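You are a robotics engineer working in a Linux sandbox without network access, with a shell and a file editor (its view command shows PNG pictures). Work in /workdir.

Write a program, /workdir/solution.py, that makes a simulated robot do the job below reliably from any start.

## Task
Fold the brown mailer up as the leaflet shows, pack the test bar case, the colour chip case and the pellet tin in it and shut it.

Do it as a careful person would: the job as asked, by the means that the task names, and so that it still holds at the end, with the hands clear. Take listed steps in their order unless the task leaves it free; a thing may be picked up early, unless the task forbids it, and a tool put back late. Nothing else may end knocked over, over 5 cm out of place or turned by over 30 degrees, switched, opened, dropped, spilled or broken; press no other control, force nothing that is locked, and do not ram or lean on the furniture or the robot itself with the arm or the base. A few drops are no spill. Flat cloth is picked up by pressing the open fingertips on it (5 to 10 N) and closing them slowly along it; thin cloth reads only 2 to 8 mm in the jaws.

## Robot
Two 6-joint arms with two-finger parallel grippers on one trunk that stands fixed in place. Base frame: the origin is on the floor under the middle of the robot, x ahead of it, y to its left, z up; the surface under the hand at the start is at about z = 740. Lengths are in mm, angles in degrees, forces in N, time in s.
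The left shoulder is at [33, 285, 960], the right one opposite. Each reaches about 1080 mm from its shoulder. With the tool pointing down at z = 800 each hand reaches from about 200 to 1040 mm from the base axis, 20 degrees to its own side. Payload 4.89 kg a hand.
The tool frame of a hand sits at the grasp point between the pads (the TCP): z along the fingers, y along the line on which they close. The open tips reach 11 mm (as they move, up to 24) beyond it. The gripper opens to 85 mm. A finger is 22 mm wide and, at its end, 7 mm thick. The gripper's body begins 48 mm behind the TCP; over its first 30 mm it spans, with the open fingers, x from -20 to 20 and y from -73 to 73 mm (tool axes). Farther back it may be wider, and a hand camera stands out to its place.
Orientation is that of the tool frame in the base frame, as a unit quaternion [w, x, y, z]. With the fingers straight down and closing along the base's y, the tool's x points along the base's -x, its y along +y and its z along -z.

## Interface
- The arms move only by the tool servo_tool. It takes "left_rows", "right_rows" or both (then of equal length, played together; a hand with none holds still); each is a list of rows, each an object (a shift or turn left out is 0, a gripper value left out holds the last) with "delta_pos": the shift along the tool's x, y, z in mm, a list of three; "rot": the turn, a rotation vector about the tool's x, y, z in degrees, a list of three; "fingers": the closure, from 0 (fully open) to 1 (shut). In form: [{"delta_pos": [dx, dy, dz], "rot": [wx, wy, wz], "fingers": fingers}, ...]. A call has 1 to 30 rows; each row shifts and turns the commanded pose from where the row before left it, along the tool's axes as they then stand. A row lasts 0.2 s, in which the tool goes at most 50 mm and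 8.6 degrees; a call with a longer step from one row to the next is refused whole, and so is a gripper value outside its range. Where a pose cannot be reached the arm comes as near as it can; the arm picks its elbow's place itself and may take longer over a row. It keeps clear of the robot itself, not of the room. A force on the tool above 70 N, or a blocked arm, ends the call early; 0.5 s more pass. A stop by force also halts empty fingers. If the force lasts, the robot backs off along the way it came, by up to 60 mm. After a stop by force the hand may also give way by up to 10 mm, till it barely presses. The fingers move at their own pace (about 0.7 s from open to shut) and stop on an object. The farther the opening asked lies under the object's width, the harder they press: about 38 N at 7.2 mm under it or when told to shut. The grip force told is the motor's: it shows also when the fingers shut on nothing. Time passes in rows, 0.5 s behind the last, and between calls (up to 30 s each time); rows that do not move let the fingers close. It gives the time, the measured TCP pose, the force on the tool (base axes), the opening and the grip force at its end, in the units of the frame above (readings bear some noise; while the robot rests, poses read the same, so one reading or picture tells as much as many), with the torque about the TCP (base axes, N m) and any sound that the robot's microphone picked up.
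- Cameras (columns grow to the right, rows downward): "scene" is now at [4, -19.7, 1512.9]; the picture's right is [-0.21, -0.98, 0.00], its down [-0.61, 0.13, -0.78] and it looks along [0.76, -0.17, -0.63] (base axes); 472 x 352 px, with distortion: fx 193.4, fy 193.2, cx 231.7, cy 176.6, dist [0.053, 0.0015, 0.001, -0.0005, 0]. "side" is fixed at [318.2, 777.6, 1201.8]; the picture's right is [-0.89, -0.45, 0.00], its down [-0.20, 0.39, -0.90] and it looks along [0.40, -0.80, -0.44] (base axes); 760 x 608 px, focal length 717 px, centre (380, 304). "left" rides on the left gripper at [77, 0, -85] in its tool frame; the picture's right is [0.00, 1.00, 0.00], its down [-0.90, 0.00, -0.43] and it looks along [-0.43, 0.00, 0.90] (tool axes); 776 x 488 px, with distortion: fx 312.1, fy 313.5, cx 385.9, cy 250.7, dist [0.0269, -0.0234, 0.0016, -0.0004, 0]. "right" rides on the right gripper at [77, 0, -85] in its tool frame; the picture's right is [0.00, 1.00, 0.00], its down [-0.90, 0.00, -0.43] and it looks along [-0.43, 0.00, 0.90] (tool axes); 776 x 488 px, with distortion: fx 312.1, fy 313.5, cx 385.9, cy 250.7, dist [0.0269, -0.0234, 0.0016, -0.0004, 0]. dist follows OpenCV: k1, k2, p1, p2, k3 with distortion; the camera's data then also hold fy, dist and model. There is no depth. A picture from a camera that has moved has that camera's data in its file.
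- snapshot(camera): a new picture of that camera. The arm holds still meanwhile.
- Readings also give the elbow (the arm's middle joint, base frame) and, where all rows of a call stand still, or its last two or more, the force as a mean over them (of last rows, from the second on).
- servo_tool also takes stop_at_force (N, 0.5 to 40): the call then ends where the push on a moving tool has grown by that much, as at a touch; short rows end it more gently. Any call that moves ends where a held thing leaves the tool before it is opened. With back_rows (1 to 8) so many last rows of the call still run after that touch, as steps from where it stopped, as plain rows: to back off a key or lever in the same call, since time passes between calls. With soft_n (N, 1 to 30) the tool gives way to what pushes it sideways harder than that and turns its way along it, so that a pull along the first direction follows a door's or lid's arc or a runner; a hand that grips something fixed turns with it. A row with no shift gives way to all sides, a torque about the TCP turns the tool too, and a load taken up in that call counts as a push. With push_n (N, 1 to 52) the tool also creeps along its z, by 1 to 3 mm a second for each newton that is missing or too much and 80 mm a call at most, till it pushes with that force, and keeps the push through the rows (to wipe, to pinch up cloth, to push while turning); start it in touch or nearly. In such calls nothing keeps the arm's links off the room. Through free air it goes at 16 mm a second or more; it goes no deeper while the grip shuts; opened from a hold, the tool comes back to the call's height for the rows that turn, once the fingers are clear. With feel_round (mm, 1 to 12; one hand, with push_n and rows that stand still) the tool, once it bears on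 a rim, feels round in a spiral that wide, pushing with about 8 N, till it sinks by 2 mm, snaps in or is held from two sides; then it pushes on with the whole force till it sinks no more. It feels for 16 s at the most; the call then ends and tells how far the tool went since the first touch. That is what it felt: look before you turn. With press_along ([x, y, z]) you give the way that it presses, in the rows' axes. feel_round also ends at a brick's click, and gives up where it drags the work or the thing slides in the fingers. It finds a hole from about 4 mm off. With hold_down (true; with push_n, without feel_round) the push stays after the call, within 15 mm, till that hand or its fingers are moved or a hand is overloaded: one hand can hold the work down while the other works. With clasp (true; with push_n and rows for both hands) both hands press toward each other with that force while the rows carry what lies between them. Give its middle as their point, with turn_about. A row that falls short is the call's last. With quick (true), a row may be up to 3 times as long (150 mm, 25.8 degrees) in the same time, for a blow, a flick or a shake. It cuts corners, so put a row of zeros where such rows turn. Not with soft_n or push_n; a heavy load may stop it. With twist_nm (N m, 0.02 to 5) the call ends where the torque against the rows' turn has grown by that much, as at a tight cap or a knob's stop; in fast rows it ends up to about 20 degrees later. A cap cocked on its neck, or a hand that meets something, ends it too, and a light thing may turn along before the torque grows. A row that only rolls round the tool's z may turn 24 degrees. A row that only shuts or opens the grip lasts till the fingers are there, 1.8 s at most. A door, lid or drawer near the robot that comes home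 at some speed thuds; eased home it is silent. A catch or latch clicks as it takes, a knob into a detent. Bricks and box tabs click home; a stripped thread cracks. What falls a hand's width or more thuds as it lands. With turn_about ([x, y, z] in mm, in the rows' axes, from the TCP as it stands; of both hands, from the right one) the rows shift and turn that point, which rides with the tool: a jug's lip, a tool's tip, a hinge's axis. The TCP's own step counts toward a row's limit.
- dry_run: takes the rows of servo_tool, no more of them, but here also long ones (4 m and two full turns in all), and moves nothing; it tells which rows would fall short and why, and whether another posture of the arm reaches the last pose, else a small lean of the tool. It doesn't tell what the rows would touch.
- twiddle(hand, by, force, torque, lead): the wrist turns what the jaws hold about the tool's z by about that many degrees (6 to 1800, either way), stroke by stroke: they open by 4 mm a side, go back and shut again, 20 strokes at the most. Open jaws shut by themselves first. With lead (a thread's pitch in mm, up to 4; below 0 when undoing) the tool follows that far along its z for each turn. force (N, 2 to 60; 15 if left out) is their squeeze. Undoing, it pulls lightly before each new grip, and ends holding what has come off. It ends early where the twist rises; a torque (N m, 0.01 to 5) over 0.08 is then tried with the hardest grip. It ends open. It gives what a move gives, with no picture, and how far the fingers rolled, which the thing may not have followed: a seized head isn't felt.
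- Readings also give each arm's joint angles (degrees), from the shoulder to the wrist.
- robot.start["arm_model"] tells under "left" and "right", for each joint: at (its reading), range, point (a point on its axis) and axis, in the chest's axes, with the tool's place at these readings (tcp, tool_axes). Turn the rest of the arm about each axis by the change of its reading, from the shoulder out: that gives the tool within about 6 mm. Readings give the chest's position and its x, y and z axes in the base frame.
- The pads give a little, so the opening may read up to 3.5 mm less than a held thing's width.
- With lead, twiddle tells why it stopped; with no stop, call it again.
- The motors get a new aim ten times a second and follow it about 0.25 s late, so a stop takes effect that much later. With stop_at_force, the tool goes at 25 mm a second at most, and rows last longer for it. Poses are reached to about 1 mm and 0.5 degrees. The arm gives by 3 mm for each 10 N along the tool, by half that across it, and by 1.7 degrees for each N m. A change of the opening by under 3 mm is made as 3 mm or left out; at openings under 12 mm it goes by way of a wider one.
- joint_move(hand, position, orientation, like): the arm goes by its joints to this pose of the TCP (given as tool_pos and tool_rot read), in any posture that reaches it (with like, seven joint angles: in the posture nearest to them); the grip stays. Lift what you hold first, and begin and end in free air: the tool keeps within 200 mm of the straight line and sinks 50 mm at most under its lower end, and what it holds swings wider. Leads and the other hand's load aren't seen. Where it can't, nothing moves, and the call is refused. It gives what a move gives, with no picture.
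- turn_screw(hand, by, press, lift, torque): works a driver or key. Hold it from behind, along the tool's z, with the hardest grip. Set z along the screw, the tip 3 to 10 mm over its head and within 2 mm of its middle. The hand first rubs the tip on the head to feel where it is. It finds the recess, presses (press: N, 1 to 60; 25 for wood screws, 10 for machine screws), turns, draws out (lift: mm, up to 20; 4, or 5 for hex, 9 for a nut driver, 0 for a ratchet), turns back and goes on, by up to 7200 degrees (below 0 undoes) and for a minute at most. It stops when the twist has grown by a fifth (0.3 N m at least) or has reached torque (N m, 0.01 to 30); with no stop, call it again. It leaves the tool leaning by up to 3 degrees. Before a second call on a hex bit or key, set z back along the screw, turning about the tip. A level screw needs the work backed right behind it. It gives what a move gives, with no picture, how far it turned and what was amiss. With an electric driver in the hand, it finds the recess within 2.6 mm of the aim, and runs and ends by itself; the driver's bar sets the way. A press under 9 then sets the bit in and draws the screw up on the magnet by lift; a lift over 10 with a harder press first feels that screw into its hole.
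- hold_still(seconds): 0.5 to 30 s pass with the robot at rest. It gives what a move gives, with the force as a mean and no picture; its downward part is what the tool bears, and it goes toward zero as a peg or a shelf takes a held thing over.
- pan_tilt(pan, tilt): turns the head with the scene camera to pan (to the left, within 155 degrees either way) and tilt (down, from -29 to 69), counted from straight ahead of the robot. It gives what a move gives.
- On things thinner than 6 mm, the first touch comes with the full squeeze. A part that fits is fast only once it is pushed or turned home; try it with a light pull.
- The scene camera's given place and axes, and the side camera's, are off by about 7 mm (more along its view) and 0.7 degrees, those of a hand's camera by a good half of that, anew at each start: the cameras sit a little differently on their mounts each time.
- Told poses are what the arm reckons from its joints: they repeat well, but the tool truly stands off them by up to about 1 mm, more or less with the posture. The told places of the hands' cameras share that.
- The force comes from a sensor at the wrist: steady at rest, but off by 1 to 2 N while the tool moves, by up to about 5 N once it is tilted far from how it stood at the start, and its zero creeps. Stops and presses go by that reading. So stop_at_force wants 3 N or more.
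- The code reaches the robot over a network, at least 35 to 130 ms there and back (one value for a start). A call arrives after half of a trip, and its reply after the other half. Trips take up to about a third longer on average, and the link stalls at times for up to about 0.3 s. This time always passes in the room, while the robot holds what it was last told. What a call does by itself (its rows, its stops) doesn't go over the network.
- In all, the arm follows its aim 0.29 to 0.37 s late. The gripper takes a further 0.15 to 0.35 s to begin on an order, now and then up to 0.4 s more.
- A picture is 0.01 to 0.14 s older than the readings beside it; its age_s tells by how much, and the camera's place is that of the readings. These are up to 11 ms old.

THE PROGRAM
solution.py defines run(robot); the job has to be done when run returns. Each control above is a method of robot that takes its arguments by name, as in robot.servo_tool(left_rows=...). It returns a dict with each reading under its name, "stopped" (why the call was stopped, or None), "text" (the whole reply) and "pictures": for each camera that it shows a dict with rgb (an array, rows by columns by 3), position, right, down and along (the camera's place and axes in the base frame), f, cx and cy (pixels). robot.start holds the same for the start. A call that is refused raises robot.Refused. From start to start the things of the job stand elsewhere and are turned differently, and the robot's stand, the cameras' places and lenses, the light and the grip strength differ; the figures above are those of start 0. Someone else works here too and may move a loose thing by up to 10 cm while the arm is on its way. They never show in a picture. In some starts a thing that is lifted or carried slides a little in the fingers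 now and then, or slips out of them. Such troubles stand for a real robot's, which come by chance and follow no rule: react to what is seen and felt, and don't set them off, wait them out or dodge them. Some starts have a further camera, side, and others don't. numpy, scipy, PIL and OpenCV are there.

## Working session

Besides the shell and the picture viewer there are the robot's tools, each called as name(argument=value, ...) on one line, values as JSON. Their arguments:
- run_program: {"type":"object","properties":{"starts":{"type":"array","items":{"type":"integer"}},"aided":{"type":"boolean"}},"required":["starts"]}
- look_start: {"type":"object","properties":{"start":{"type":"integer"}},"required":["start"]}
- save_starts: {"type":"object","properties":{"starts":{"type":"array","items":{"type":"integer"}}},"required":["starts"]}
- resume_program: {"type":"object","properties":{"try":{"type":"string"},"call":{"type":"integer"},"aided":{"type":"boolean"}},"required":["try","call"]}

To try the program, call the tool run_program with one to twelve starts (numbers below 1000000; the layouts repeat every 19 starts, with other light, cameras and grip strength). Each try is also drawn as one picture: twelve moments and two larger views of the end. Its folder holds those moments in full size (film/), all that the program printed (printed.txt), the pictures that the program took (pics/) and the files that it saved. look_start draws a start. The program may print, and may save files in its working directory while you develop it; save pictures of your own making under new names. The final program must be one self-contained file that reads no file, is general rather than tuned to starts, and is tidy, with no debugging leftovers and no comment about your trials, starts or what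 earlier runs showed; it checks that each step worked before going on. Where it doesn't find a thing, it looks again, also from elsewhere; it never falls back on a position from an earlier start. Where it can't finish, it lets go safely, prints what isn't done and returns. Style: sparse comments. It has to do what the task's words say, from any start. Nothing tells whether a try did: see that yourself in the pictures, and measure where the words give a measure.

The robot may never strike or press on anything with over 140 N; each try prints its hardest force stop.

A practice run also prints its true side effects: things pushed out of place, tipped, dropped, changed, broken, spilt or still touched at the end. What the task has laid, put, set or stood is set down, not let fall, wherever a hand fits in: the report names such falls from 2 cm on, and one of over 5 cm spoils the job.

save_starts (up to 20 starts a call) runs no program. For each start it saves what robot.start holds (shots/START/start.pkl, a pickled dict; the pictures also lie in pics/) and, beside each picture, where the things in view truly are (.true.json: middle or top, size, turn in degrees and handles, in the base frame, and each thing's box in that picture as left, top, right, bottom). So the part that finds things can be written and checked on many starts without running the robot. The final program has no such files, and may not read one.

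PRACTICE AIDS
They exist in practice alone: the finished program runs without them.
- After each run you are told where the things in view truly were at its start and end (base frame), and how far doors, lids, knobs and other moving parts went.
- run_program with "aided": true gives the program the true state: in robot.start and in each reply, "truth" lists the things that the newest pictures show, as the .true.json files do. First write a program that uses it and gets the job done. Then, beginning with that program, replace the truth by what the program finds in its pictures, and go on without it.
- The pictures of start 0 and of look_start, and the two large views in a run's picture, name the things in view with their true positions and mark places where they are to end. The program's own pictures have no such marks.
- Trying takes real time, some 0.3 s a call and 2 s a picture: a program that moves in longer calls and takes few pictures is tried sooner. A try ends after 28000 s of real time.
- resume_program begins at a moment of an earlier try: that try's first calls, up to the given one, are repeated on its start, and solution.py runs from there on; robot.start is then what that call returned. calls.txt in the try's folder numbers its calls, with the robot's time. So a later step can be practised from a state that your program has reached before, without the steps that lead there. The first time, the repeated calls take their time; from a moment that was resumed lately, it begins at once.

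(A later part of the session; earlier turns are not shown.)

```bash
cd /workdir && ls && wc -l dev/*.py && cat dev/job.py
```

```text
B
L
LC
LS
dev
dev_ok036
dev_old
pics
runs
shots
solution.py
start0
tmp
   190 dev/core.py
    68 dev/dbg.py
    21 dev/e1.py
     9 dev/e10.py
    11 dev/e11.py
     6 dev/e12.py
    42 dev/e13.py
    27 dev/e14.py
    19 dev/e2.py
    33 dev/e3.py
    15 dev/e4.py
    23 dev/e5.py
    30 dev/e6.py
    29 dev/e7.py
    18 dev/e8.py
    11 dev/e9.py
   344 dev/fold.py
   218 dev/fold_old1.py
   705 dev/job.py
    49 dev/lib0.py
    92 dev/lib1.py
    26 dev/looks.py
    13 dev/m.py
   120 dev/model.py
   363 dev/see.py
    25 dev/util.py
    27 dev/v.py
    19 dev/x1.py
  2553 total


DEPTH, STEP, OPT = -2, 8, {}
SHOULDERS = {-1: vec(33, 285), 1: vec(33, -285)}
# Places on small panels, where a fingertip has the best hold for sliding the blank.
PRESS_SPOTS = [(name, vec(side * u, v, 0)) for side in SIDES for name, u, v in (
    ('base', 200, 0), ('front', 120, -87), ('back', 120, 87), ('back', 113, 186), ('back', 50, 258), ('front', 55, -90))]


def chain(hinge, lengths, angles):
    """End of a row of panels, as (distance out, height), and its slope."""
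    slopes = np.cumsum(angles)
    return vec(hinge, CARD / 2) + sum(n * vec(*cs(s)) for n, s in zip(lengths, slopes)), slopes[-1]


def lid_end(angle, bend):
    """Where the tuck is when the back wall stands at an angle and the lid gives by so much."""
    bend *= min(1, angle / 15)
    return chain(56.5, (63.1, 109.4, 21), (angle, bend, bend * 0.15))


def under_lid(angle, u=64):
    """Way point with one finger of the right hand behind the tuck."""
    (v, z), slope = lid_end(angle, 8)
    c, s = cs(slope)
    behind = 1.3 + 11 * s
    return pad(vec(u, v + behind * s, z - behind * c - 12 * np.clip((130 - slope) / 40, 0, 1)), lean(X, 55), X)


def home(side):
    return tip((side * 270, -50, 210), upright(), 40)


def ears(end):
    return [f'{hand} {end} ear' for hand in HANDS]


class Bench:
    """Looking, holding the mailer down and retrying. Places are (right, toward the lid, up) from the mailer's floor."""

    def __init__(self, robot):
        self.arms, self.eyes = Arms(robot), Eyes(robot)
        self.holder, self.way_out = None, []
        self.worked, self.load = (), None
        self.edge, self.places, self.bias, self.table_view = None, {}, np.zeros(3), None

    @property
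    def state(self):
        return self.eyes.state

    def middle(self):
        return vec(self.state['x'], self.state['y'], self.state['z']) + rot(Z, self.state['yaw']) @ MIDDLE

    def set_frame(self):
        x, y, z, yaw = (self.state[k] for k in ('x', 'y', 'z', 'yaw'))
        if abs(wrap(yaw + 90)) > 12 or x > 730:
            x, y, yaw = min(self.middle()[0] - MIDDLE[1], 700), self.middle()[1], -90
        self.arms.set_frame((x, y, z), yaw)

    def local(self, place):
        return self.arms.axes.T @ (place - self.arms.origin)

    def go(self, side, *way, **options):
        return self.arms.move({hand_of(side): list(way)}, **options)

    def free_sides(self):
        return [side for side in SIDES if not self.holder or side != self.holder[0]]

    def go_home(self, *sides):
        self.arms.move({hand_of(side): [home(side)] for side in sides}, rest=1)
        self.arms.sync(*map(hand_of, sides))

    def views(self, out=230, camera=0):
        ways = {}
        for side in self.free_sides():
            way = ways[hand_of(side)] = [watch(vec(side * out, -20, 360), (0, 40, 30), unit((side * camera, -0.2, 0)))]
            if self.arms.at(hand_of(side))[0][2] < 200:
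                way.insert(0, home(side))
        self.arms.move(ways, rest=2)
        self.arms.sync(*ways)
        return [self.eyes.take(hand) for hand in ways]

    def look(self, expected=None):
        self.eyes.track(self.views(), expected or {})
        self.set_frame()

    def overview(self):
        """A picture from the head, with both hands out of its way."""
        self.let_go()
        R = self.arms.axes.T @ upright(-X)
        self.arms.move({hand_of(side): [home(side)] * bool(self.edge) + [(self.local(vec(450, -side * 410, 1110)), R, OPEN)]
                        for side in SIDES}, rest=1)
        return self.eyes.take('scene')

    def hold(self, side, spot, R, force, gap=0, drag=(0, 0, 0)):
        """Pins the mailer down with one hand, then looks at it with the other."""
        arms, hand = self.arms, hand_of(side)
        if self.holder == (side, spot) and arms.force(hand)[2] > force / 2:
            return
        self.let_go()
        u, v, z = spot
        self.way_out = [tip((u + side * 12, v, 125), R, gap), tip((side * 215, v - 20, 175), R, gap)]
        self.go(side, home(side), *reversed(self.way_out), tip((u, v, 85), R, gap))
        self.holder = side, spot
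        touched = arms.feel(hand, (z - 73) * Z, 6, 5) if z < 20 else False
        if touched or not arms.feel(hand, -30 * Z, 4, 2) or abs(arms.fingertip(hand)[2] - z) > 9:
            raise Trouble('the holding hand did not meet the card where it should')
        arms.press(hand, force, drag)
        self.look()

    def let_go(self):
        if self.holder:
            side, hand = self.holder[0], hand_of(self.holder[0])
            self.holder = None
            self.arms.shift(hand, (115 - self.arms.fingertip(hand)[2]) * Z, step=20, rest=2)
            self.arms.sync(hand)
            self.go(side, *self.way_out, home(side))

    def withdraw(self):
        """Takes the hands out from wherever they are."""
        arms = self.arms
        for side in self.free_sides():
            hand = hand_of(side)
            arms.sync(hand)
            if arms.fingertip(hand)[2] < 190:
                arms.shift(hand, -70 * arms.at(hand)[1][:, 2], step=10, rest=2)
                arms.sync(hand)
                arms.shift(hand, max(0, 250 - arms.fingertip(hand)[2]) * Z, step=20)
            self.go_home(side)
        self.let_go()

    def achieve(self, what, act, *arguments, tries=4):
        """Repeats a step, which tells whether it worked, until it has."""
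        for attempt in range(tries):
            try:
                if attempt and self.edge:
                    self.withdraw()
                    self.look({k: self.state[k] for k in self.worked})
                if act(*arguments, attempt):
                    return
                print(f'{what}: not yet done')
            except Trouble as trouble:
                print(f'{what}: {trouble}')
        raise Trouble(f'could not {what}')


class Handling(Bench):
    """Finds the things on the table, makes room and lays the blank straight."""

    def survey(self, attempt):
        arms, state = self.arms, self.state
        arms.call('pan_tilt', pan=(0, 10, -10, 0)[attempt], tilt=45)
        picture = self.overview()
        rough = find_blank(picture, state)
        if not rough:
            raise Trouble('the mailer was not seen')
        self.eyes.state = rough
        self.set_frame()
        self.go_home(*SIDES)
        p, R = self.local(self.middle()), lean(-Y, 10)
        self.go(1, tip(p + 150 * Z, R), tip(p + 25 * Z, R))
        if not arms.feel('right', -50 * Z):
            raise Trouble('the table was not felt')
        rough['z'] += arms.fingertip('right')[2] - CARD - 2
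        arms.shift('right', 150 * Z)
        self.set_frame()
        self.eyes.calibrate(self.views() + self.views(240, 1) + self.views(140, -1))
        self.set_frame()
        seen, _ = fit([picture], rough, {'x': 20, 'y': 20, 'yaw': 10}, (4, 2))
        self.bias = np.clip(vec(self.state['x'] - seen['x'], self.state['y'] - seen['y'], 0), -25, 25)
        self.edge = find_edge(picture, self.state) + self.bias[0]
        self.table_view = picture
        self.note_spots(picture)
        self.views()
        return True

    def note_spots(self, picture):
        spots = find_spots(picture, self.state, grid((self.edge + 240, 0), 225, 590, 4, self.state['z']))
        self.places.update({name: place + self.bias * (picture.camera == 'scene') for name, place in spots.items()})

    def side_for(self, place):
        return 1 if self.local(place)[0] > 0 else -1

    def close_look(self, name, side, place, size):
        picture = self.eyes.take(hand_of(side))
        return find_thing(picture, self.state, name, grid(place, size, size, 0.9, self.state['z']))

    def guesses(self, name):
        if name in self.places:
            yield self.places[name]
        self.note_spots(self.overview())
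        if name in self.places:
            yield self.places[name]
        yield self.middle()
        for y in (-330, 330, -520, 520):
            for ahead in (130, 340):
                yield vec(self.edge + ahead, y, self.state['z'])

    def seek(self, name):
        """Looks for a thing where it was last seen, then elsewhere; leaves a hand above it."""
        for place in self.guesses(name):
            for _ in range(3):
                side, target = self.side_for(place), self.local(place)
                if side * self.arms.at(hand_of(-side))[0][0] > -200:
                    self.go_home(-side)
                eye = self.local(vec(min(place[0] - 20, 730), place[1], place[2] + 345))
                self.go(side, watch(eye, target), rest=2)
                thing = self.close_look(name, side, place, 180)
                if not thing:
                    break
                near, place = np.linalg.norm(thing.place - place) < 60, thing.place
                if near:
                    self.places[name] = place
                    return thing
        raise Trouble(f'the {name} was not found')

    def inside(self, place):
        u, v, _ = self.local(place)
        return abs(u) < 90 and abs(v) < 56

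    def pick(self, name, thing):
        """Grips a thing across its width; gives the side of the hand that has it."""
        arms, width = self.arms, SIZES[name][1]
        side = self.side_for(thing.place)
        hand, gap = hand_of(side), width + (12 if self.inside(thing.place) else 26)

        def above(thing, height):
            camera = rot(Z, -side * 45) @ -Y if self.inside(thing.place) else -Y
            if thing.yaw is not None:
                camera = arms.axes.T @ vec(*cs(thing.yaw), 0)
                camera *= -1 if camera[1] > 0 else 1
            back = vec(*SHOULDERS[side] - thing.place[:2], 0)
            tilt = np.clip((np.linalg.norm(back) - 845) / 5, 0, 20)
            return tip(self.local(thing.place) + (height + tilt / 3) * Z, lean(arms.axes.T @ back, tilt, camera), gap)
        self.go(side, above(thing, 260), above(thing, 85), rest=2)
        again = self.close_look(name, side, thing.place, 120)
        if not again or np.linalg.norm(again.place - thing.place) > 10:
            raise Trouble(f'the {name} has been moved')
        self.go(side, above(thing, 75 if self.inside(thing.place) else 30))
        if self.go(side, above(thing, 8 if self.inside(thing.place) else 5), step=4, stop_at_force=6):
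            raise Trouble(f'a finger met something beside the {name}')
        rise = reach(width) - reach(gap)
        arms.shift(hand, -rise * arms.at(hand)[1][:, 2], width - 8, rest=5)
        if abs(arms.gap(hand) - width + 1) > 4.5:
            arms.shift(hand, rise * Z, OPEN if not self.inside(thing.place) else gap, rest=4)
            raise Trouble(f'the {name} was not gripped squarely')
        self.load = name, side, arms.at(hand)
        return side

    def withdraw(self):
        """First puts back what a hand still holds."""
        if self.load:
            name, side, (p, R) = self.load
            self.load = None
            self.arms.wait(0.5)
            if abs(self.arms.gap(hand_of(side)) - SIZES[name][1]) < 6:
                self.arms.sync(hand_of(side))
                now, held = self.arms.at(hand_of(side))
                self.carry(name, side, [(now * (1, 1, 0) + 100 * Z, held, None), (p + 85 * Z, R, None), (p + 10 * Z, R, None)])
                self.set_down(side, 10, 10)
                self.places[name] = self.arms.origin + self.arms.axes @ (p * (1, 1, 0))
        super().withdraw()

    def carry(self, name, side, way):
        self.go(side, *way, step=20, laden=True)
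        if self.arms.gap(hand_of(side)) < SIZES[name][1] - 6:
            raise Trouble(f'the {name} slipped out')

    def set_down(self, side, depth, spread):
        """Lowers what the hand holds until it stands, and lets go."""
        arms, hand = self.arms, hand_of(side)
        arms.feel(hand, -(depth + 6) * Z, 3, 2, laden=True)
        self.load = None
        arms.shift(hand, 0 * Z, arms.gap(hand) + spread, rest=4)
        arms.shift(hand, 40 * Z, step=10)

    def route(self, x):
        """Places and turns of the blank's middle on its way to lying straight with its floor at x."""
        start, yaw = self.middle(), self.state['yaw']
        goal = vec(x + MIDDLE[1], 0, start[2])
        steps = max(2, int(np.linalg.norm(goal - start) / 15))
        return ([(place, yaw) for place in np.linspace(start, goal, steps)]
                + [(goal, yaw + turn) for turn in span(0, wrap(-90 - yaw), 4)])

    def stations(self):
        """Where the floor has to lie to raise the front wall off the table, and where the lid is within reach."""
        far = max(545, self.edge + 147)
        return far, min(far, 630)

    def room(self, place):
        """How far a place is from all that the blank will cover."""
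        far, near = self.stations()
        poses = self.route(far) + [(vec(near + MIDDLE[1], 0, place[2]), -90)]
        outline = np.concatenate([marks[:, :2] for marks in MARKS.values()]) - MIDDLE[:2]
        return min(np.linalg.norm(outline - ((place - middle) @ rot(Z, yaw))[:2], axis=1).min() for middle, yaw in poses)

    def in_the_way(self, name, place, margin):
        stretch = np.linalg.norm(place[:2] - SHOULDERS[self.side_for(place)])
        return self.room(place) < np.hypot(*SIZES[name][:2]) / 2 + margin or stretch > 920 - margin

    def parking(self, name, place):
        side, view = self.side_for(place), self.table_view
        spots = grid((self.edge + 210, -side * 400), 131, 121, 20, place[2]).reshape(-1, 3)
        for spot in sorted(spots, key=lambda spot: np.linalg.norm(spot - place)):
            patch = grid(spot - self.bias, 70, 70, 10, spot[2])
            empty = (sample(view.table, view.project(patch, self.state)) > 0.5) | (np.linalg.norm(patch - place, axis=-1) < 70)
            apart = all(np.linalg.norm(spot - other) > 140 for key, other in self.places.items() if key != name)
            if apart and empty.mean() > 0.9 and not self.in_the_way(name, spot, 90):
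                return spot
        raise Trouble(f'no free place for the {name}')

    def put_aside(self, name, attempt):
        thing = self.seek(name)
        if self.in_the_way(name, thing.place, 75):
            shift = self.local(self.parking(name, thing.place)) - self.local(thing.place)
            side = self.pick(name, thing)
            p, R = self.arms.at(hand_of(side))
            self.carry(name, side, [(p + 24 * Z, R, None), (p + shift + 24 * Z, R, None), (p + shift + 8 * Z, R, None)])
< truncated lines 363-451 >
...oad(1, at, -Y, 15 + 2 * attempt)
            self.go(1, *(at(depth, a) for a in span(2, 36, 2)), rest=4)
            self.go(1, *(at(depth * a / 36, a) for a in span(33, 18, 3)), at(-3, 16), at(-12, 16))
        else:
            self.go(1, at(-40, 30, 50))
        R = lean(-Y, 35, X)
        self.go(1, at(-12, 5, 50), step=10)
        self.get_under(1, at(9, 7, 50))
        self.go(1, *(at(11, a, 50, 2) for a in span(10, 163, 6)))
        self.arms.wait(8)
        self.go(1, *(at(11, a, 50, 2) for a in span(155, 75, 8)), at(-20, 75, 50, 2))
        self.look({'front': 90, **dict.fromkeys(ears('front'), -30)})
        return self.state['front'] > 80

    def hold_floor(self, side):
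        self.hold(side, (side * 35, -5, CARD), lean(side * X, 8, (side * 0.6, -1, 0)), 45)

    def lift_lid(self, attempt):
        """Lifts the lid by a wing's far edge, where the push points at the holding hand and does not turn the blank."""
        self.worked = ['back', 'lid']
        self.hold_floor(-1)
        out = unit((0.33, 0.95, 0))
        R, start = lean(out, 6, np.cross(out, Z)), self.state['back'] + 0.6 * self.state['lid']
        start *= start > 2

        def edge(depth, angle=start):
            (v, z), _ = chain(56.5, (63.1, 97.5 - depth), (angle, np.clip(0.75 * (angle - start), 0, 11)))
            return pad(vec(104, v, z0 + max(z - CARD / 2 - min(3 * start, 7), 0)), R, out)
        self.go(1, home(1), pad(vec(160, 230, 150), R, out))
        z0 = self.floor_at(1, vec(106, 226, 0), R, out)
        depth = self.preload(1, edge, out, 9 + attempt)
        self.go(1, *(edge(depth, a) for a in span(start + 1, 44, 2)), step=10, rest=10)
        self.go(1, *(edge(depth * a / 44, a) for a in span(41, 22, 3)), edge(-15, 20), step=10)
        self.arms.shift('right', vec(90, 0, 70))
        self.look({'back': 22, 'lid': 0})
        return self.state['back'] > 14

    def back_wall(self, attempt):
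        self.worked = ['back', 'lid', *ears('back')]
        self.hold(-1, (-178, 0, CARD), lean(-X, 30, -X), 50, OPEN)

        def wall(angle):
            c, s = cs(angle)
            normal, late = vec(0, s, -c), np.clip((angle - 95) / 45, 0, 1)
            R = lean(vec(*cs(35 + 20 * late), 0), 65 - 32 * late, vec(*cs(20 * late - 55), 0))
            off = 1.3 + abs(normal @ R) @ (11, 5, 0)
            return tip(vec(72 - 10 * late, 56.5 + 50 * c, 1.3 + 50 * s) + normal * off, R)
        self.go(1, home(1))
        if self.state['back'] < 58:
            low = max(self.state['back'] - 14, 3)
            self.go(1, under_lid(low, 200), under_lid(low, 100))
            self.get_under(1, under_lid(low))
            self.go(1, *(under_lid(a) for a in span(low, 134, 6)), step=20, rest=10)
            self.go(1, *(under_lid(a) for a in span(128, 58, 7)), under_lid(58, 170))
        p, R, _ = wall(50)
        self.go(1, *((p + d, R, 0) for d in ((170, 40, 90), (110, 30, 10), (30, 20, 0))))
        self.go(1, *(wall(a) for a in [*span(55, 150, 6), *span(152, 161, 2)]), step=20)
        self.arms.wait(9)
        self.go(1, *(wall(a) for a in span(150, 70, 8)), (p + (110, 0, 20), R, 0), (p + (200, 0, 100), R, 0))
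        self.look({'back': 87, 'lid': 0, **dict.fromkeys(ears('back'), -30)})
        return self.state['back'] > 78

    def fold_ears(self, side, attempt):
        names = [f'{hand_of(side)} {end} ear' for end in ('front', 'back')]
        self.worked = names
        self.hold_floor(-side)
        R = lean(side * X, 50)

        def at(end, angle, out=0, up=0):
            c, s = cs(angle)
            off = 1.3 + 4.5 * abs(s) + 10 * abs(c)
            return tip((side * (95 + 37 * c + off * s + out), end * (58 - 37 * s + off * c), 15 + up), R)
        self.go(side, home(side))
        for end, name in zip((-1, 1), names):
            if self.state[name] < 70:
                self.go(side, *(tip((side * u, end * v, z), R) for u, v, z in ((205, 135, 80), (128, 135, 15), (128, 80, 15))),
                        *(at(end, a) for a in span(0, 149, 10)))
                self.arms.wait(6)
                self.go(side, *(at(end, a) for a in span(135, 85, 12)), at(end, 85, 40, 20), at(end, 85, 110, 70))
        self.look(dict.fromkeys(names, 87))
        return min(self.state[name] for name in names) > 65

    def side_panels(self, side):
        return [f'{hand_of(side)} {name}' for name in ('wall', 'top', 'inner')]

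    def side_wall(self, side, attempt):
        self.worked = names = self.side_panels(side)
        self.hold_floor(-side)
        out, R = side * X, lean(side * X, 40)

        def edge(depth, slope=0):
            (r, z), _ = chain(161.3, (6.9, 61.8 - depth), (slope / 2, slope / 2))
            R = lean(out, 4 + max(slope - 12, 0) / 2) @ upright().T @ rot(out, np.clip(2.5 * (slope - 2), 0, 22)) @ upright()
            return pad(vec(side * r, 0, z - CARD / 2 + z0), R, out)

        def under(angle, length=46):
            p, slope = chain(98.3, (63, 6.9, length), (angle, min(8, angle), min(15 + angle, 32)))
            c, s = cs(slope)
            return pad(vec(side * (p[0] + 2 * s), 0, p[1] - 2 * c), R, out)
        self.go(side, home(side))
        if sum(self.state[name] for name in names) < 15:
            z0 = self.floor_at(side, vec(side * 238, 0, 0), lean(out, 4), out)
            depth = self.preload(side, edge, out, 8 + attempt)
            self.go(side, *(edge(depth, slope) for slope in span(2, 55, 3)), rest=3)
            p, lifted, gap = edge(depth, 55)
            self.go(side, (p + 25 * out, lifted, gap), (p + 70 * out + 10 * Z, lifted, gap), step=10)
        self.go(side, pad(vec(side * 255, 0, 40), R, out), pad(vec(side * 240, 0, 7), R, out))
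        self.get_under(side, pad(vec(side * 221, 0, 7), R, out), under(1))
        self.go(side, *(under(a) for a in span(4, 92, 7)), step=20, rest=10)
        self.go(side, *(under(a) for a in span(85, 25, 8)), under(20, 100))
        self.look(dict(zip(names, (48, 4, 26))))
        return self.state[names[0]] > 30

    def inner_wall(self, side, attempt):
        self.worked = names = self.side_panels(side)
        self.hold_floor(-side)
        arms, hand, out = self.arms, hand_of(side), side * X

        def at(p, tilt, gap):
            return pad(vec(side * p[0], 0, p[1]), lean(out, tilt), -out, gap)

        def rising(angle, length):
            p, slope = chain(98.3, (63, 6.9, length), (angle, 4, 28))
            c, s = cs(slope)
            return at(p + 9 * vec(s, -c), np.interp(angle, (25, 90), (50, 28)), 20)

        def rolling(slope):
            top = np.clip(slope - 35, 0, 92)
            p, _ = chain(98.3, (63, 6.9, np.interp(slope, (118, 150), (10, 46))), (90, top, slope - top))
            p = p + (1.3 + 7 * np.clip((65 - slope) / 50, 0, 1)) * vec(*cs(slope))
            tilt = min(25, (180 - slope) * 0.45)
            return at(p, tilt, max((101 - p[0]) / cs(tilt)[0], np.interp(slope, (140, 160), (30, 0))))
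        arms.clicks = 0
        self.go(side, home(side))
        if not self.rolled(names):
            self.go(side, rising(20, 110), rising(20, 70), rising(25, 40))
            self.go(side, *(rising(a, np.interp(a, (25, 80), (40, 10))) for a in span(30, 90, 7)), step=15, rest=2)
            self.go(side, *(rolling(slope) for slope in span(40, 150, 6)), step=5, rest=2)
            # The tabs drag on the floor from here on, so the finger slides up the wall as it pushes.
            self.go(side, *(at((u, z), tilt, 101 - u) for u, z, tilt in (
                (73, 22, 9), (77, 23, 6), (81, 24.5, 4), (85, 26, 2), (88, 27, 1), (90, 28, 0))), step=1.5, rest=2)
            p, R, _ = at((90.1, 28), 0, 11)
            self.go(side, (p, R, 7), rest=4)
            self.go(side, (p - 8 * Z, R, 7), step=2, rest=4)
            self.go(side, (p - 8 * Z, R, 34), rest=3)
            arms.shift(hand, 85 * Z)
        for v, z in ((0, 53), (-28, 51), (28, 51)):
            if v == 0 or arms.clicks < 2:
                self.go(side, *(tip((side * 94.5, v, height), upright()) for height in (110, 76)))
                self.go(side, tip((side * 94.5, v, z), upright()), step=3, rest=4)
                arms.shift(hand, 55 * Z)
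        self.go(side, tip((side * 150, -20, 150), upright()))
        self.look(dict.fromkeys(names, 90))
        return self.rolled(names)

    def rolled(self, names):
        return self.state[names[0]] > 80 and sum(self.state[name] for name in names) > 245

    def stowed(self, name, thing):
        """Whether a thing lies clear of the wings and the tuck, and a case at its own end."""
        length, width, _ = SIZES[name]
        u, v, _ = self.local(thing.place)
        c, s = abs(vec(*cs(thing.yaw - self.state['yaw']))) if name != TIN else (0, 1)
        across, along = (length * c + width * s) / 2, (length * s + width * c) / 2
        at_its_end = {BAR: u + across < -31, CHIPS: u - across > 25, TIN: True}[name]
        return thing.sure and at_its_end and abs(u) + across < 84 and -53 < v - along and v + along < 58

    def pack(self, name, attempt):
        self.worked = ()
        self.let_go()
        if not attempt:
            self.look()
        arms, width, end = self.arms, SIZES[name][1], {BAR: -1, CHIPS: 1, TIN: 0}[name]
        thing = self.seek(name)
        if self.stowed(name, thing):
            return True
        floor = 0 if self.inside(thing.place) else CARD
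        side = self.pick(name, thing)
        hand = hand_of(side)
        p, held = arms.at(hand)
        R = upright(-Y if end else rot(Z, -side * 45) @ -Y)
        goal = vec(end * 20 if end else -3, 3 if end else 0, p[2] + floor)
        if floor:
            beside = vec(side * 200, -10, p[2])
            self.carry(name, side, [(p + 24 * Z, held, None), (beside + 24 * Z, R, None), (beside + 85 * Z, R, None)])
        else:
            self.carry(name, side, [(p + 26 * Z, held, None)])
        self.carry(name, side, [(goal + (82 if floor else 26) * Z, R, None)])
        self.places[name] = arms.origin + arms.axes @ (goal * (1, 1, 0))
        self.go(side, (goal + 9 * Z, R, None), step=5, stop_at_force=5, laden=True)
        if arms.at(hand)[0][2] > goal[2] + 11:
            raise Trouble(f'the {name} met something on its way down')
        self.set_down(side, 9, 8 if end else 7)
        if end:
            start, stop = end * (-width / 2), end * (79 - width - 12.5)
            self.go(side, tip((start, 3, 42), R), rest=3)
            self.go(side, tip((start, 3, 8), R), tip((stop, 3, 8), R), step=8, rest=2)
            self.go(side, tip((stop - end * 15, 3, 10), R))
        arms.shift(hand, (255 - arms.fingertip(hand)[2]) * Z)
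        return self.stowed(name, self.seek(name))

    def hold_wall(self, side):
        self.hold(side, (side * 102, -15, 63), lean(side * X, 25, side * X), 40)

    def bend_tuck(self, attempt):
        self.worked = ['tuck', 'lid']
        self.hold_wall(-1)

        def at(roll, gap=17, u=62):
            R = lean(X, 72, -X) @ rot(Z, -roll)
            across = R[:, 1] * np.sign(R[:, 1] @ vec(0, *cs(roll)))
            edge = vec(u, 59.5 - 9 * max(0, -cs(roll)[0]), 162 + (u - 62) * 0.32)
            return tip(edge + 11 * R[:, 0] + across * (gap / 2 if gap < 20 else 0), R, gap)
        self.go(1, home(1), at(0, 70, 220), at(0, 70))
        self.go(1, at(0, 40), at(10), at(20), step=3, rest=3)
        self.go(1, *(at(a) for a in span(25, 98, 6)))
        self.arms.wait(6)
        self.go(1, *(at(a) for a in span(92, 60, 8)), at(60, 40), rest=3)
        self.go(1, at(60, 40, 220))
        self.look({'tuck': 52, 'lid': 0})
        return self.state['tuck'] > 35

    def bend_wing(self, side, attempt):
        name = hand_of(side) + ' wing'
        self.worked = [name]
        self.hold_wall(-side)
        R = lean(side * X, 65)

        def at(angle, out=0, up=0):
            c, s = cs(angle)
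            off = 1.3 + 4.5 * abs(s) + 10 * abs(c)
            return tip((side * (87 + 35 * c + off * s + out), 60 - 35 * s + off * c, 104 + up), R)
        self.go(side, home(side), at(-35, 90, 20), at(-35), *(at(a) for a in span(-20, 152, 10)))
        self.arms.wait(6)
        self.go(side, *(at(a) for a in span(140, 85, 12)), at(85, 110, 30))
        self.look({name: 89})
        return self.state[name] > 78

    def shut(self, attempt):
        self.worked = ['lid', 'tuck']
        self.hold_wall(-1)
        arms = self.arms

        def at(lid, tuck, away=0):
            (c, s), (ct, st) = cs(lid), cs(lid + tuck)
            off = 1.3 + away + 6 * np.clip((110 - lid - tuck) / 50, 0, 1)
            p = vec(0, 57 - 109.4 * s - 39 * st + off * ct, 64.4 + 109.4 * c + 39 * ct + off * st)
            return pad(p, lean(-Y, 25, X), -Y, 50)
        lid, tuck = self.state['lid'], self.state['tuck']
        p, R, gap = at(lid, tuck, 25)
        self.go(1, home(1), (p + (200, -30, 30), R, gap), (p + 30 * Z, R, gap), (p, R, gap))
        way = [(0, 55), (10, 70), (20, 84), (30, 96), (38, 105), (44, 112), (50, 116), (55, 118), (60, 118), (64, 116)]
        self.go(1, at(lid, tuck), *(at(*w) for w in way if w[0] > lid), step=6, rest=2)
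        zero = arms.force('right')[2]
        for v, z, tilt in ((-3, 84, 14), (-8, 76, 5), (-12, 68, 0), (-15, 59, -4)):
            self.go(1, pad(vec(0, v, z), lean(-Y, tilt, X), Y, 50), step=3, turn=4, rest=2)
            if arms.force('right')[2] - zero > 11 and z > 60:
                raise Trouble('the lid met something')
        arms.wait(10)
        arms.shift('right', 60 * Z, step=5)
        self.let_go()
        self.look({'lid': 90, 'tuck': 89})
        return self.state['lid'] > 85


def steps(job):
    yield 'find the mailer', job.survey
    for name in sorted(SIZES, key=lambda name: -abs(job.places.get(name, Z)[1])):
        yield f'make room beside the {name}', job.put_aside, name
    far, near = job.stations()
    yield 'lay the mailer straight', job.lay_straight, far
    yield 'raise the front wall', job.front_wall
    if near < far:
        yield 'draw the mailer nearer', job.lay_straight, near
    yield 'lift the lid off the table', job.lift_lid
    yield 'raise the back wall', job.back_wall
    for side in (1, -1):
        yield f'fold the {hand_of(side)} ears in', job.fold_ears, side
    for side in (-1, 1):
        yield f'raise the {hand_of(side)} wall', job.side_wall, side
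    for side in (1, -1):
        yield f'lock the {hand_of(side)} inner wall', job.inner_wall, side
    for name in SIZES:
        yield f'pack the {name}', job.pack, name
    yield 'bend the left wing', job.bend_wing, -1
    yield 'bend the tuck', job.bend_tuck
    yield 'bend the right wing', job.bend_wing, 1
    yield 'shut the lid', job.shut


def run(robot):
    job = Folding(robot)
    try:
        for step in steps(job):
            job.achieve(*step)
        print('The mailer is folded, packed and shut.')
    except (Trouble, robot.Refused) as trouble:
        print(f'Not done: {trouble}; the steps after it are left undone too.')
        job.withdraw()
```

```bash
cd /workdir && cat dev/core.py
```

```text
import re
from collections import namedtuple

import numpy as np
import cv2
from scipy.spatial.transform import Rotation

X, Y, Z = np.eye(3)
HANDS, SIDES = ('left', 'right'), (-1, 1)
CARD = 2.6
OPEN = 85.0


def vec(*v):
    return np.array(v, float)


def unit(v):
    v = np.asarray(v, float)
    return v / np.linalg.norm(v)


def rot(axis, deg):
    return cv2.Rodrigues(unit(axis) * np.radians(deg))[0]


def cs(deg):
    return np.cos(np.radians(deg)), np.sin(np.radians(deg))


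def wrap(deg, period=360):
    return (deg + period / 2) % period - period / 2


def hand_of(side):
    return 'right' if side > 0 else 'left'


def span(a, b, step):
    return np.linspace(a, b, int(np.ceil(abs(b - a) / step)) + 1)


def upright(camera=-Y):
    """Tool pointing down, with its camera toward the given side."""
    x = unit(camera)
    return np.c_[x, np.cross(-Z, x), -Z]


def lean(toward, deg, camera=-Y):
    return rot(np.cross(Z, toward), deg) @ upright(camera)


def reach(gap):
    """How far the fingertips stand beyond the TCP at an opening."""
    return np.sqrt(57.5 ** 2 - (gap / 2 - 5.7) ** 2) - 32.9


def tip(p, R, gap=0.0):
    """Way point with the middle between the fingertips at p."""
    return np.asarray(p, float) - R[:, 2] * reach(gap), R, gap


def pad(p, R, side, gap=OPEN):
    """Way point with the inner tip edge of the finger on the given side at p."""
    return tip(p - R[:, 1] * np.sign(R[:, 1] @ side) * gap / 2, R, gap)


def watch(eye, target, camera=-Y):
    """Way point from which the hand's camera, standing at eye, sees the target clear of the fingers."""
    back = unit(np.subtract(eye, target))
    R = lean(back * (1, 1, 0), np.degrees(np.arccos(back[2])), camera) @ rot(Y, 12)
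    return eye - R @ (77, 0, -85), R, OPEN


class Trouble(Exception):
    pass


class Arms:
    """Moves both hands through way points given in a frame that lies on the table."""

    def __init__(self, robot):
        self.robot, self.last, self.aim = robot, robot.start, {}
        self.origin, self.axes = np.zeros(3), np.eye(3)
        self.clicks = 0
        self.sync(*HANDS)

    def call(self, tool, **arguments):
        self.last = getattr(self.robot, tool)(**arguments)
        self.clicks += str(self.last.get('heard')).count('click')
        return self.last

    def wait(self, seconds):
        self.call('hold_still', seconds=seconds)

    def set_frame(self, origin, yaw):
        self.origin, self.axes = vec(*origin), rot(Z, yaw)

    def measured(self, hand):
        w, x, y, z = self.last[hand + '_tool_rot']
        return vec(*self.last[hand + '_tool_pos']), Rotation.from_quat([x, y, z, w]).as_matrix()

    def sync(self, *hands):
        for hand in hands:
            self.aim[hand] = self.measured(hand)

    def local(self, pose):
        return self.axes.T @ (pose[0] - self.origin), self.axes.T @ pose[1]

    def at(self, hand):
        return self.local(self.aim[hand])

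    def fingertip(self, hand):
        p, R = self.local(self.measured(hand))
        return p + R[:, 2] * reach(self.gap(hand))

    def force(self, hand):
        return self.axes.T @ vec(*self.last.get(hand + '_mean force', self.last[hand + '_ft_force']))

    def gap(self, hand):
        return self.last[hand + '_opening']

    def plan(self, ways, step, turn):
        """Cuts way points into rows; each comes with its end pose and the number of its way point."""
        plan, now = [], {h: self.aim[h] for h in ways}
        for i in range(max(map(len, ways.values()))):
            legs = {}
            for hand, way in ways.items():
                p, R, gap = way[min(i, len(way) - 1)]
                spin = Rotation.from_matrix(now[hand][1].T @ self.axes @ R).as_rotvec(degrees=True)
                legs[hand] = self.origin + self.axes @ p - now[hand][0], spin, gap
            n = max(max(np.linalg.norm(d) / step, np.linalg.norm(s) / turn) for d, s, _ in legs.values())
            n = max(1, int(np.ceil(n - 1e-6)))
            for _ in range(n):
                rows = {}
                for hand, (shift, spin, gap) in legs.items():
                    p, R = now[hand]
                    rows[hand] = {'delta_pos': (R.T @ shift / n).tolist(), 'rot': (spin / n).tolist()}
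                    if gap is not None:
                        rows[hand]['fingers'] = float(np.clip(1 - gap / OPEN, 0, 1))
                    now[hand] = p + shift / n, R @ Rotation.from_rotvec(spin / n, degrees=True).as_matrix()
                plan.append((rows, dict(now), i))
        return plan

    def move(self, ways, step=40.0, turn=8.0, rest=0, laden=False, **options):
        """Plays lists of (position, axes, opening) per hand together; tells whether a touch ended it."""
        for _ in range(8):
            plan = self.plan(ways, step, turn)
            plan += [({h: {} for h in ways}, *plan[-1][1:])] * rest
            for i in range(0, len(plan), 30):
                part = plan[i:i + 30]
                why = self.call('servo_tool', **{h + '_rows': [p[0][h] for p in part] for h in ways}, **options)['stopped']
                if why:
                    break
                self.aim.update(part[-1][1])
            else:
                if any(np.linalg.norm(self.aim[h][0] - self.measured(h)[0]) > 30 for h in ways):
                    self.sync(*ways)
                    raise Trouble('a pose was out of reach')
                return False
            self.sync(*ways)
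            if 'as was asked' in why:
                return True
            if laden or 'left the tool' not in why:
                raise Trouble(why)
            # Card that touches both fingers counts as held, and its leaving them is no mishap.
            row = re.search(r'row (\d+)', why)
            k = part[min(int(row[1]), len(part)) - 1 if row else 0][2]
            ways = {h: way[min(k, len(way) - 1):] for h, way in ways.items()}
        raise Trouble('the move was stopped again and again')

    def shift(self, hand, by, gap=None, **options):
        p, R = self.at(hand)
        return self.move({hand: [(p + by, R, gap)]}, **options)

    def feel(self, hand, by, force=3, step=1.0, **options):
        """Moves until the hand touches something; tells whether it did."""
        return self.shift(hand, by, step=step, stop_at_force=force, **options)

    def press(self, hand, force, drag=(0, 0, 0)):
        """Bears down and keeps doing so; drag leans the fingertip against a push to come."""
        R = self.aim[hand][1]
        rows = [{}] * 6 + [{'delta_pos': (R.T @ self.axes @ vec(*drag) / 2).tolist()}] * 2 + [{}] * 2
        for _ in range(4):
            self.call('servo_tool', **{hand + '_rows': rows}, push_n=force, hold_down=True,
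                      press_along=(R.T @ -Z).tolist())
            self.sync(hand)
            if not self.last['stopped'] and self.force(hand)[2] > 0.7 * force:
                return
        raise Trouble('the hand could not bear down')
```

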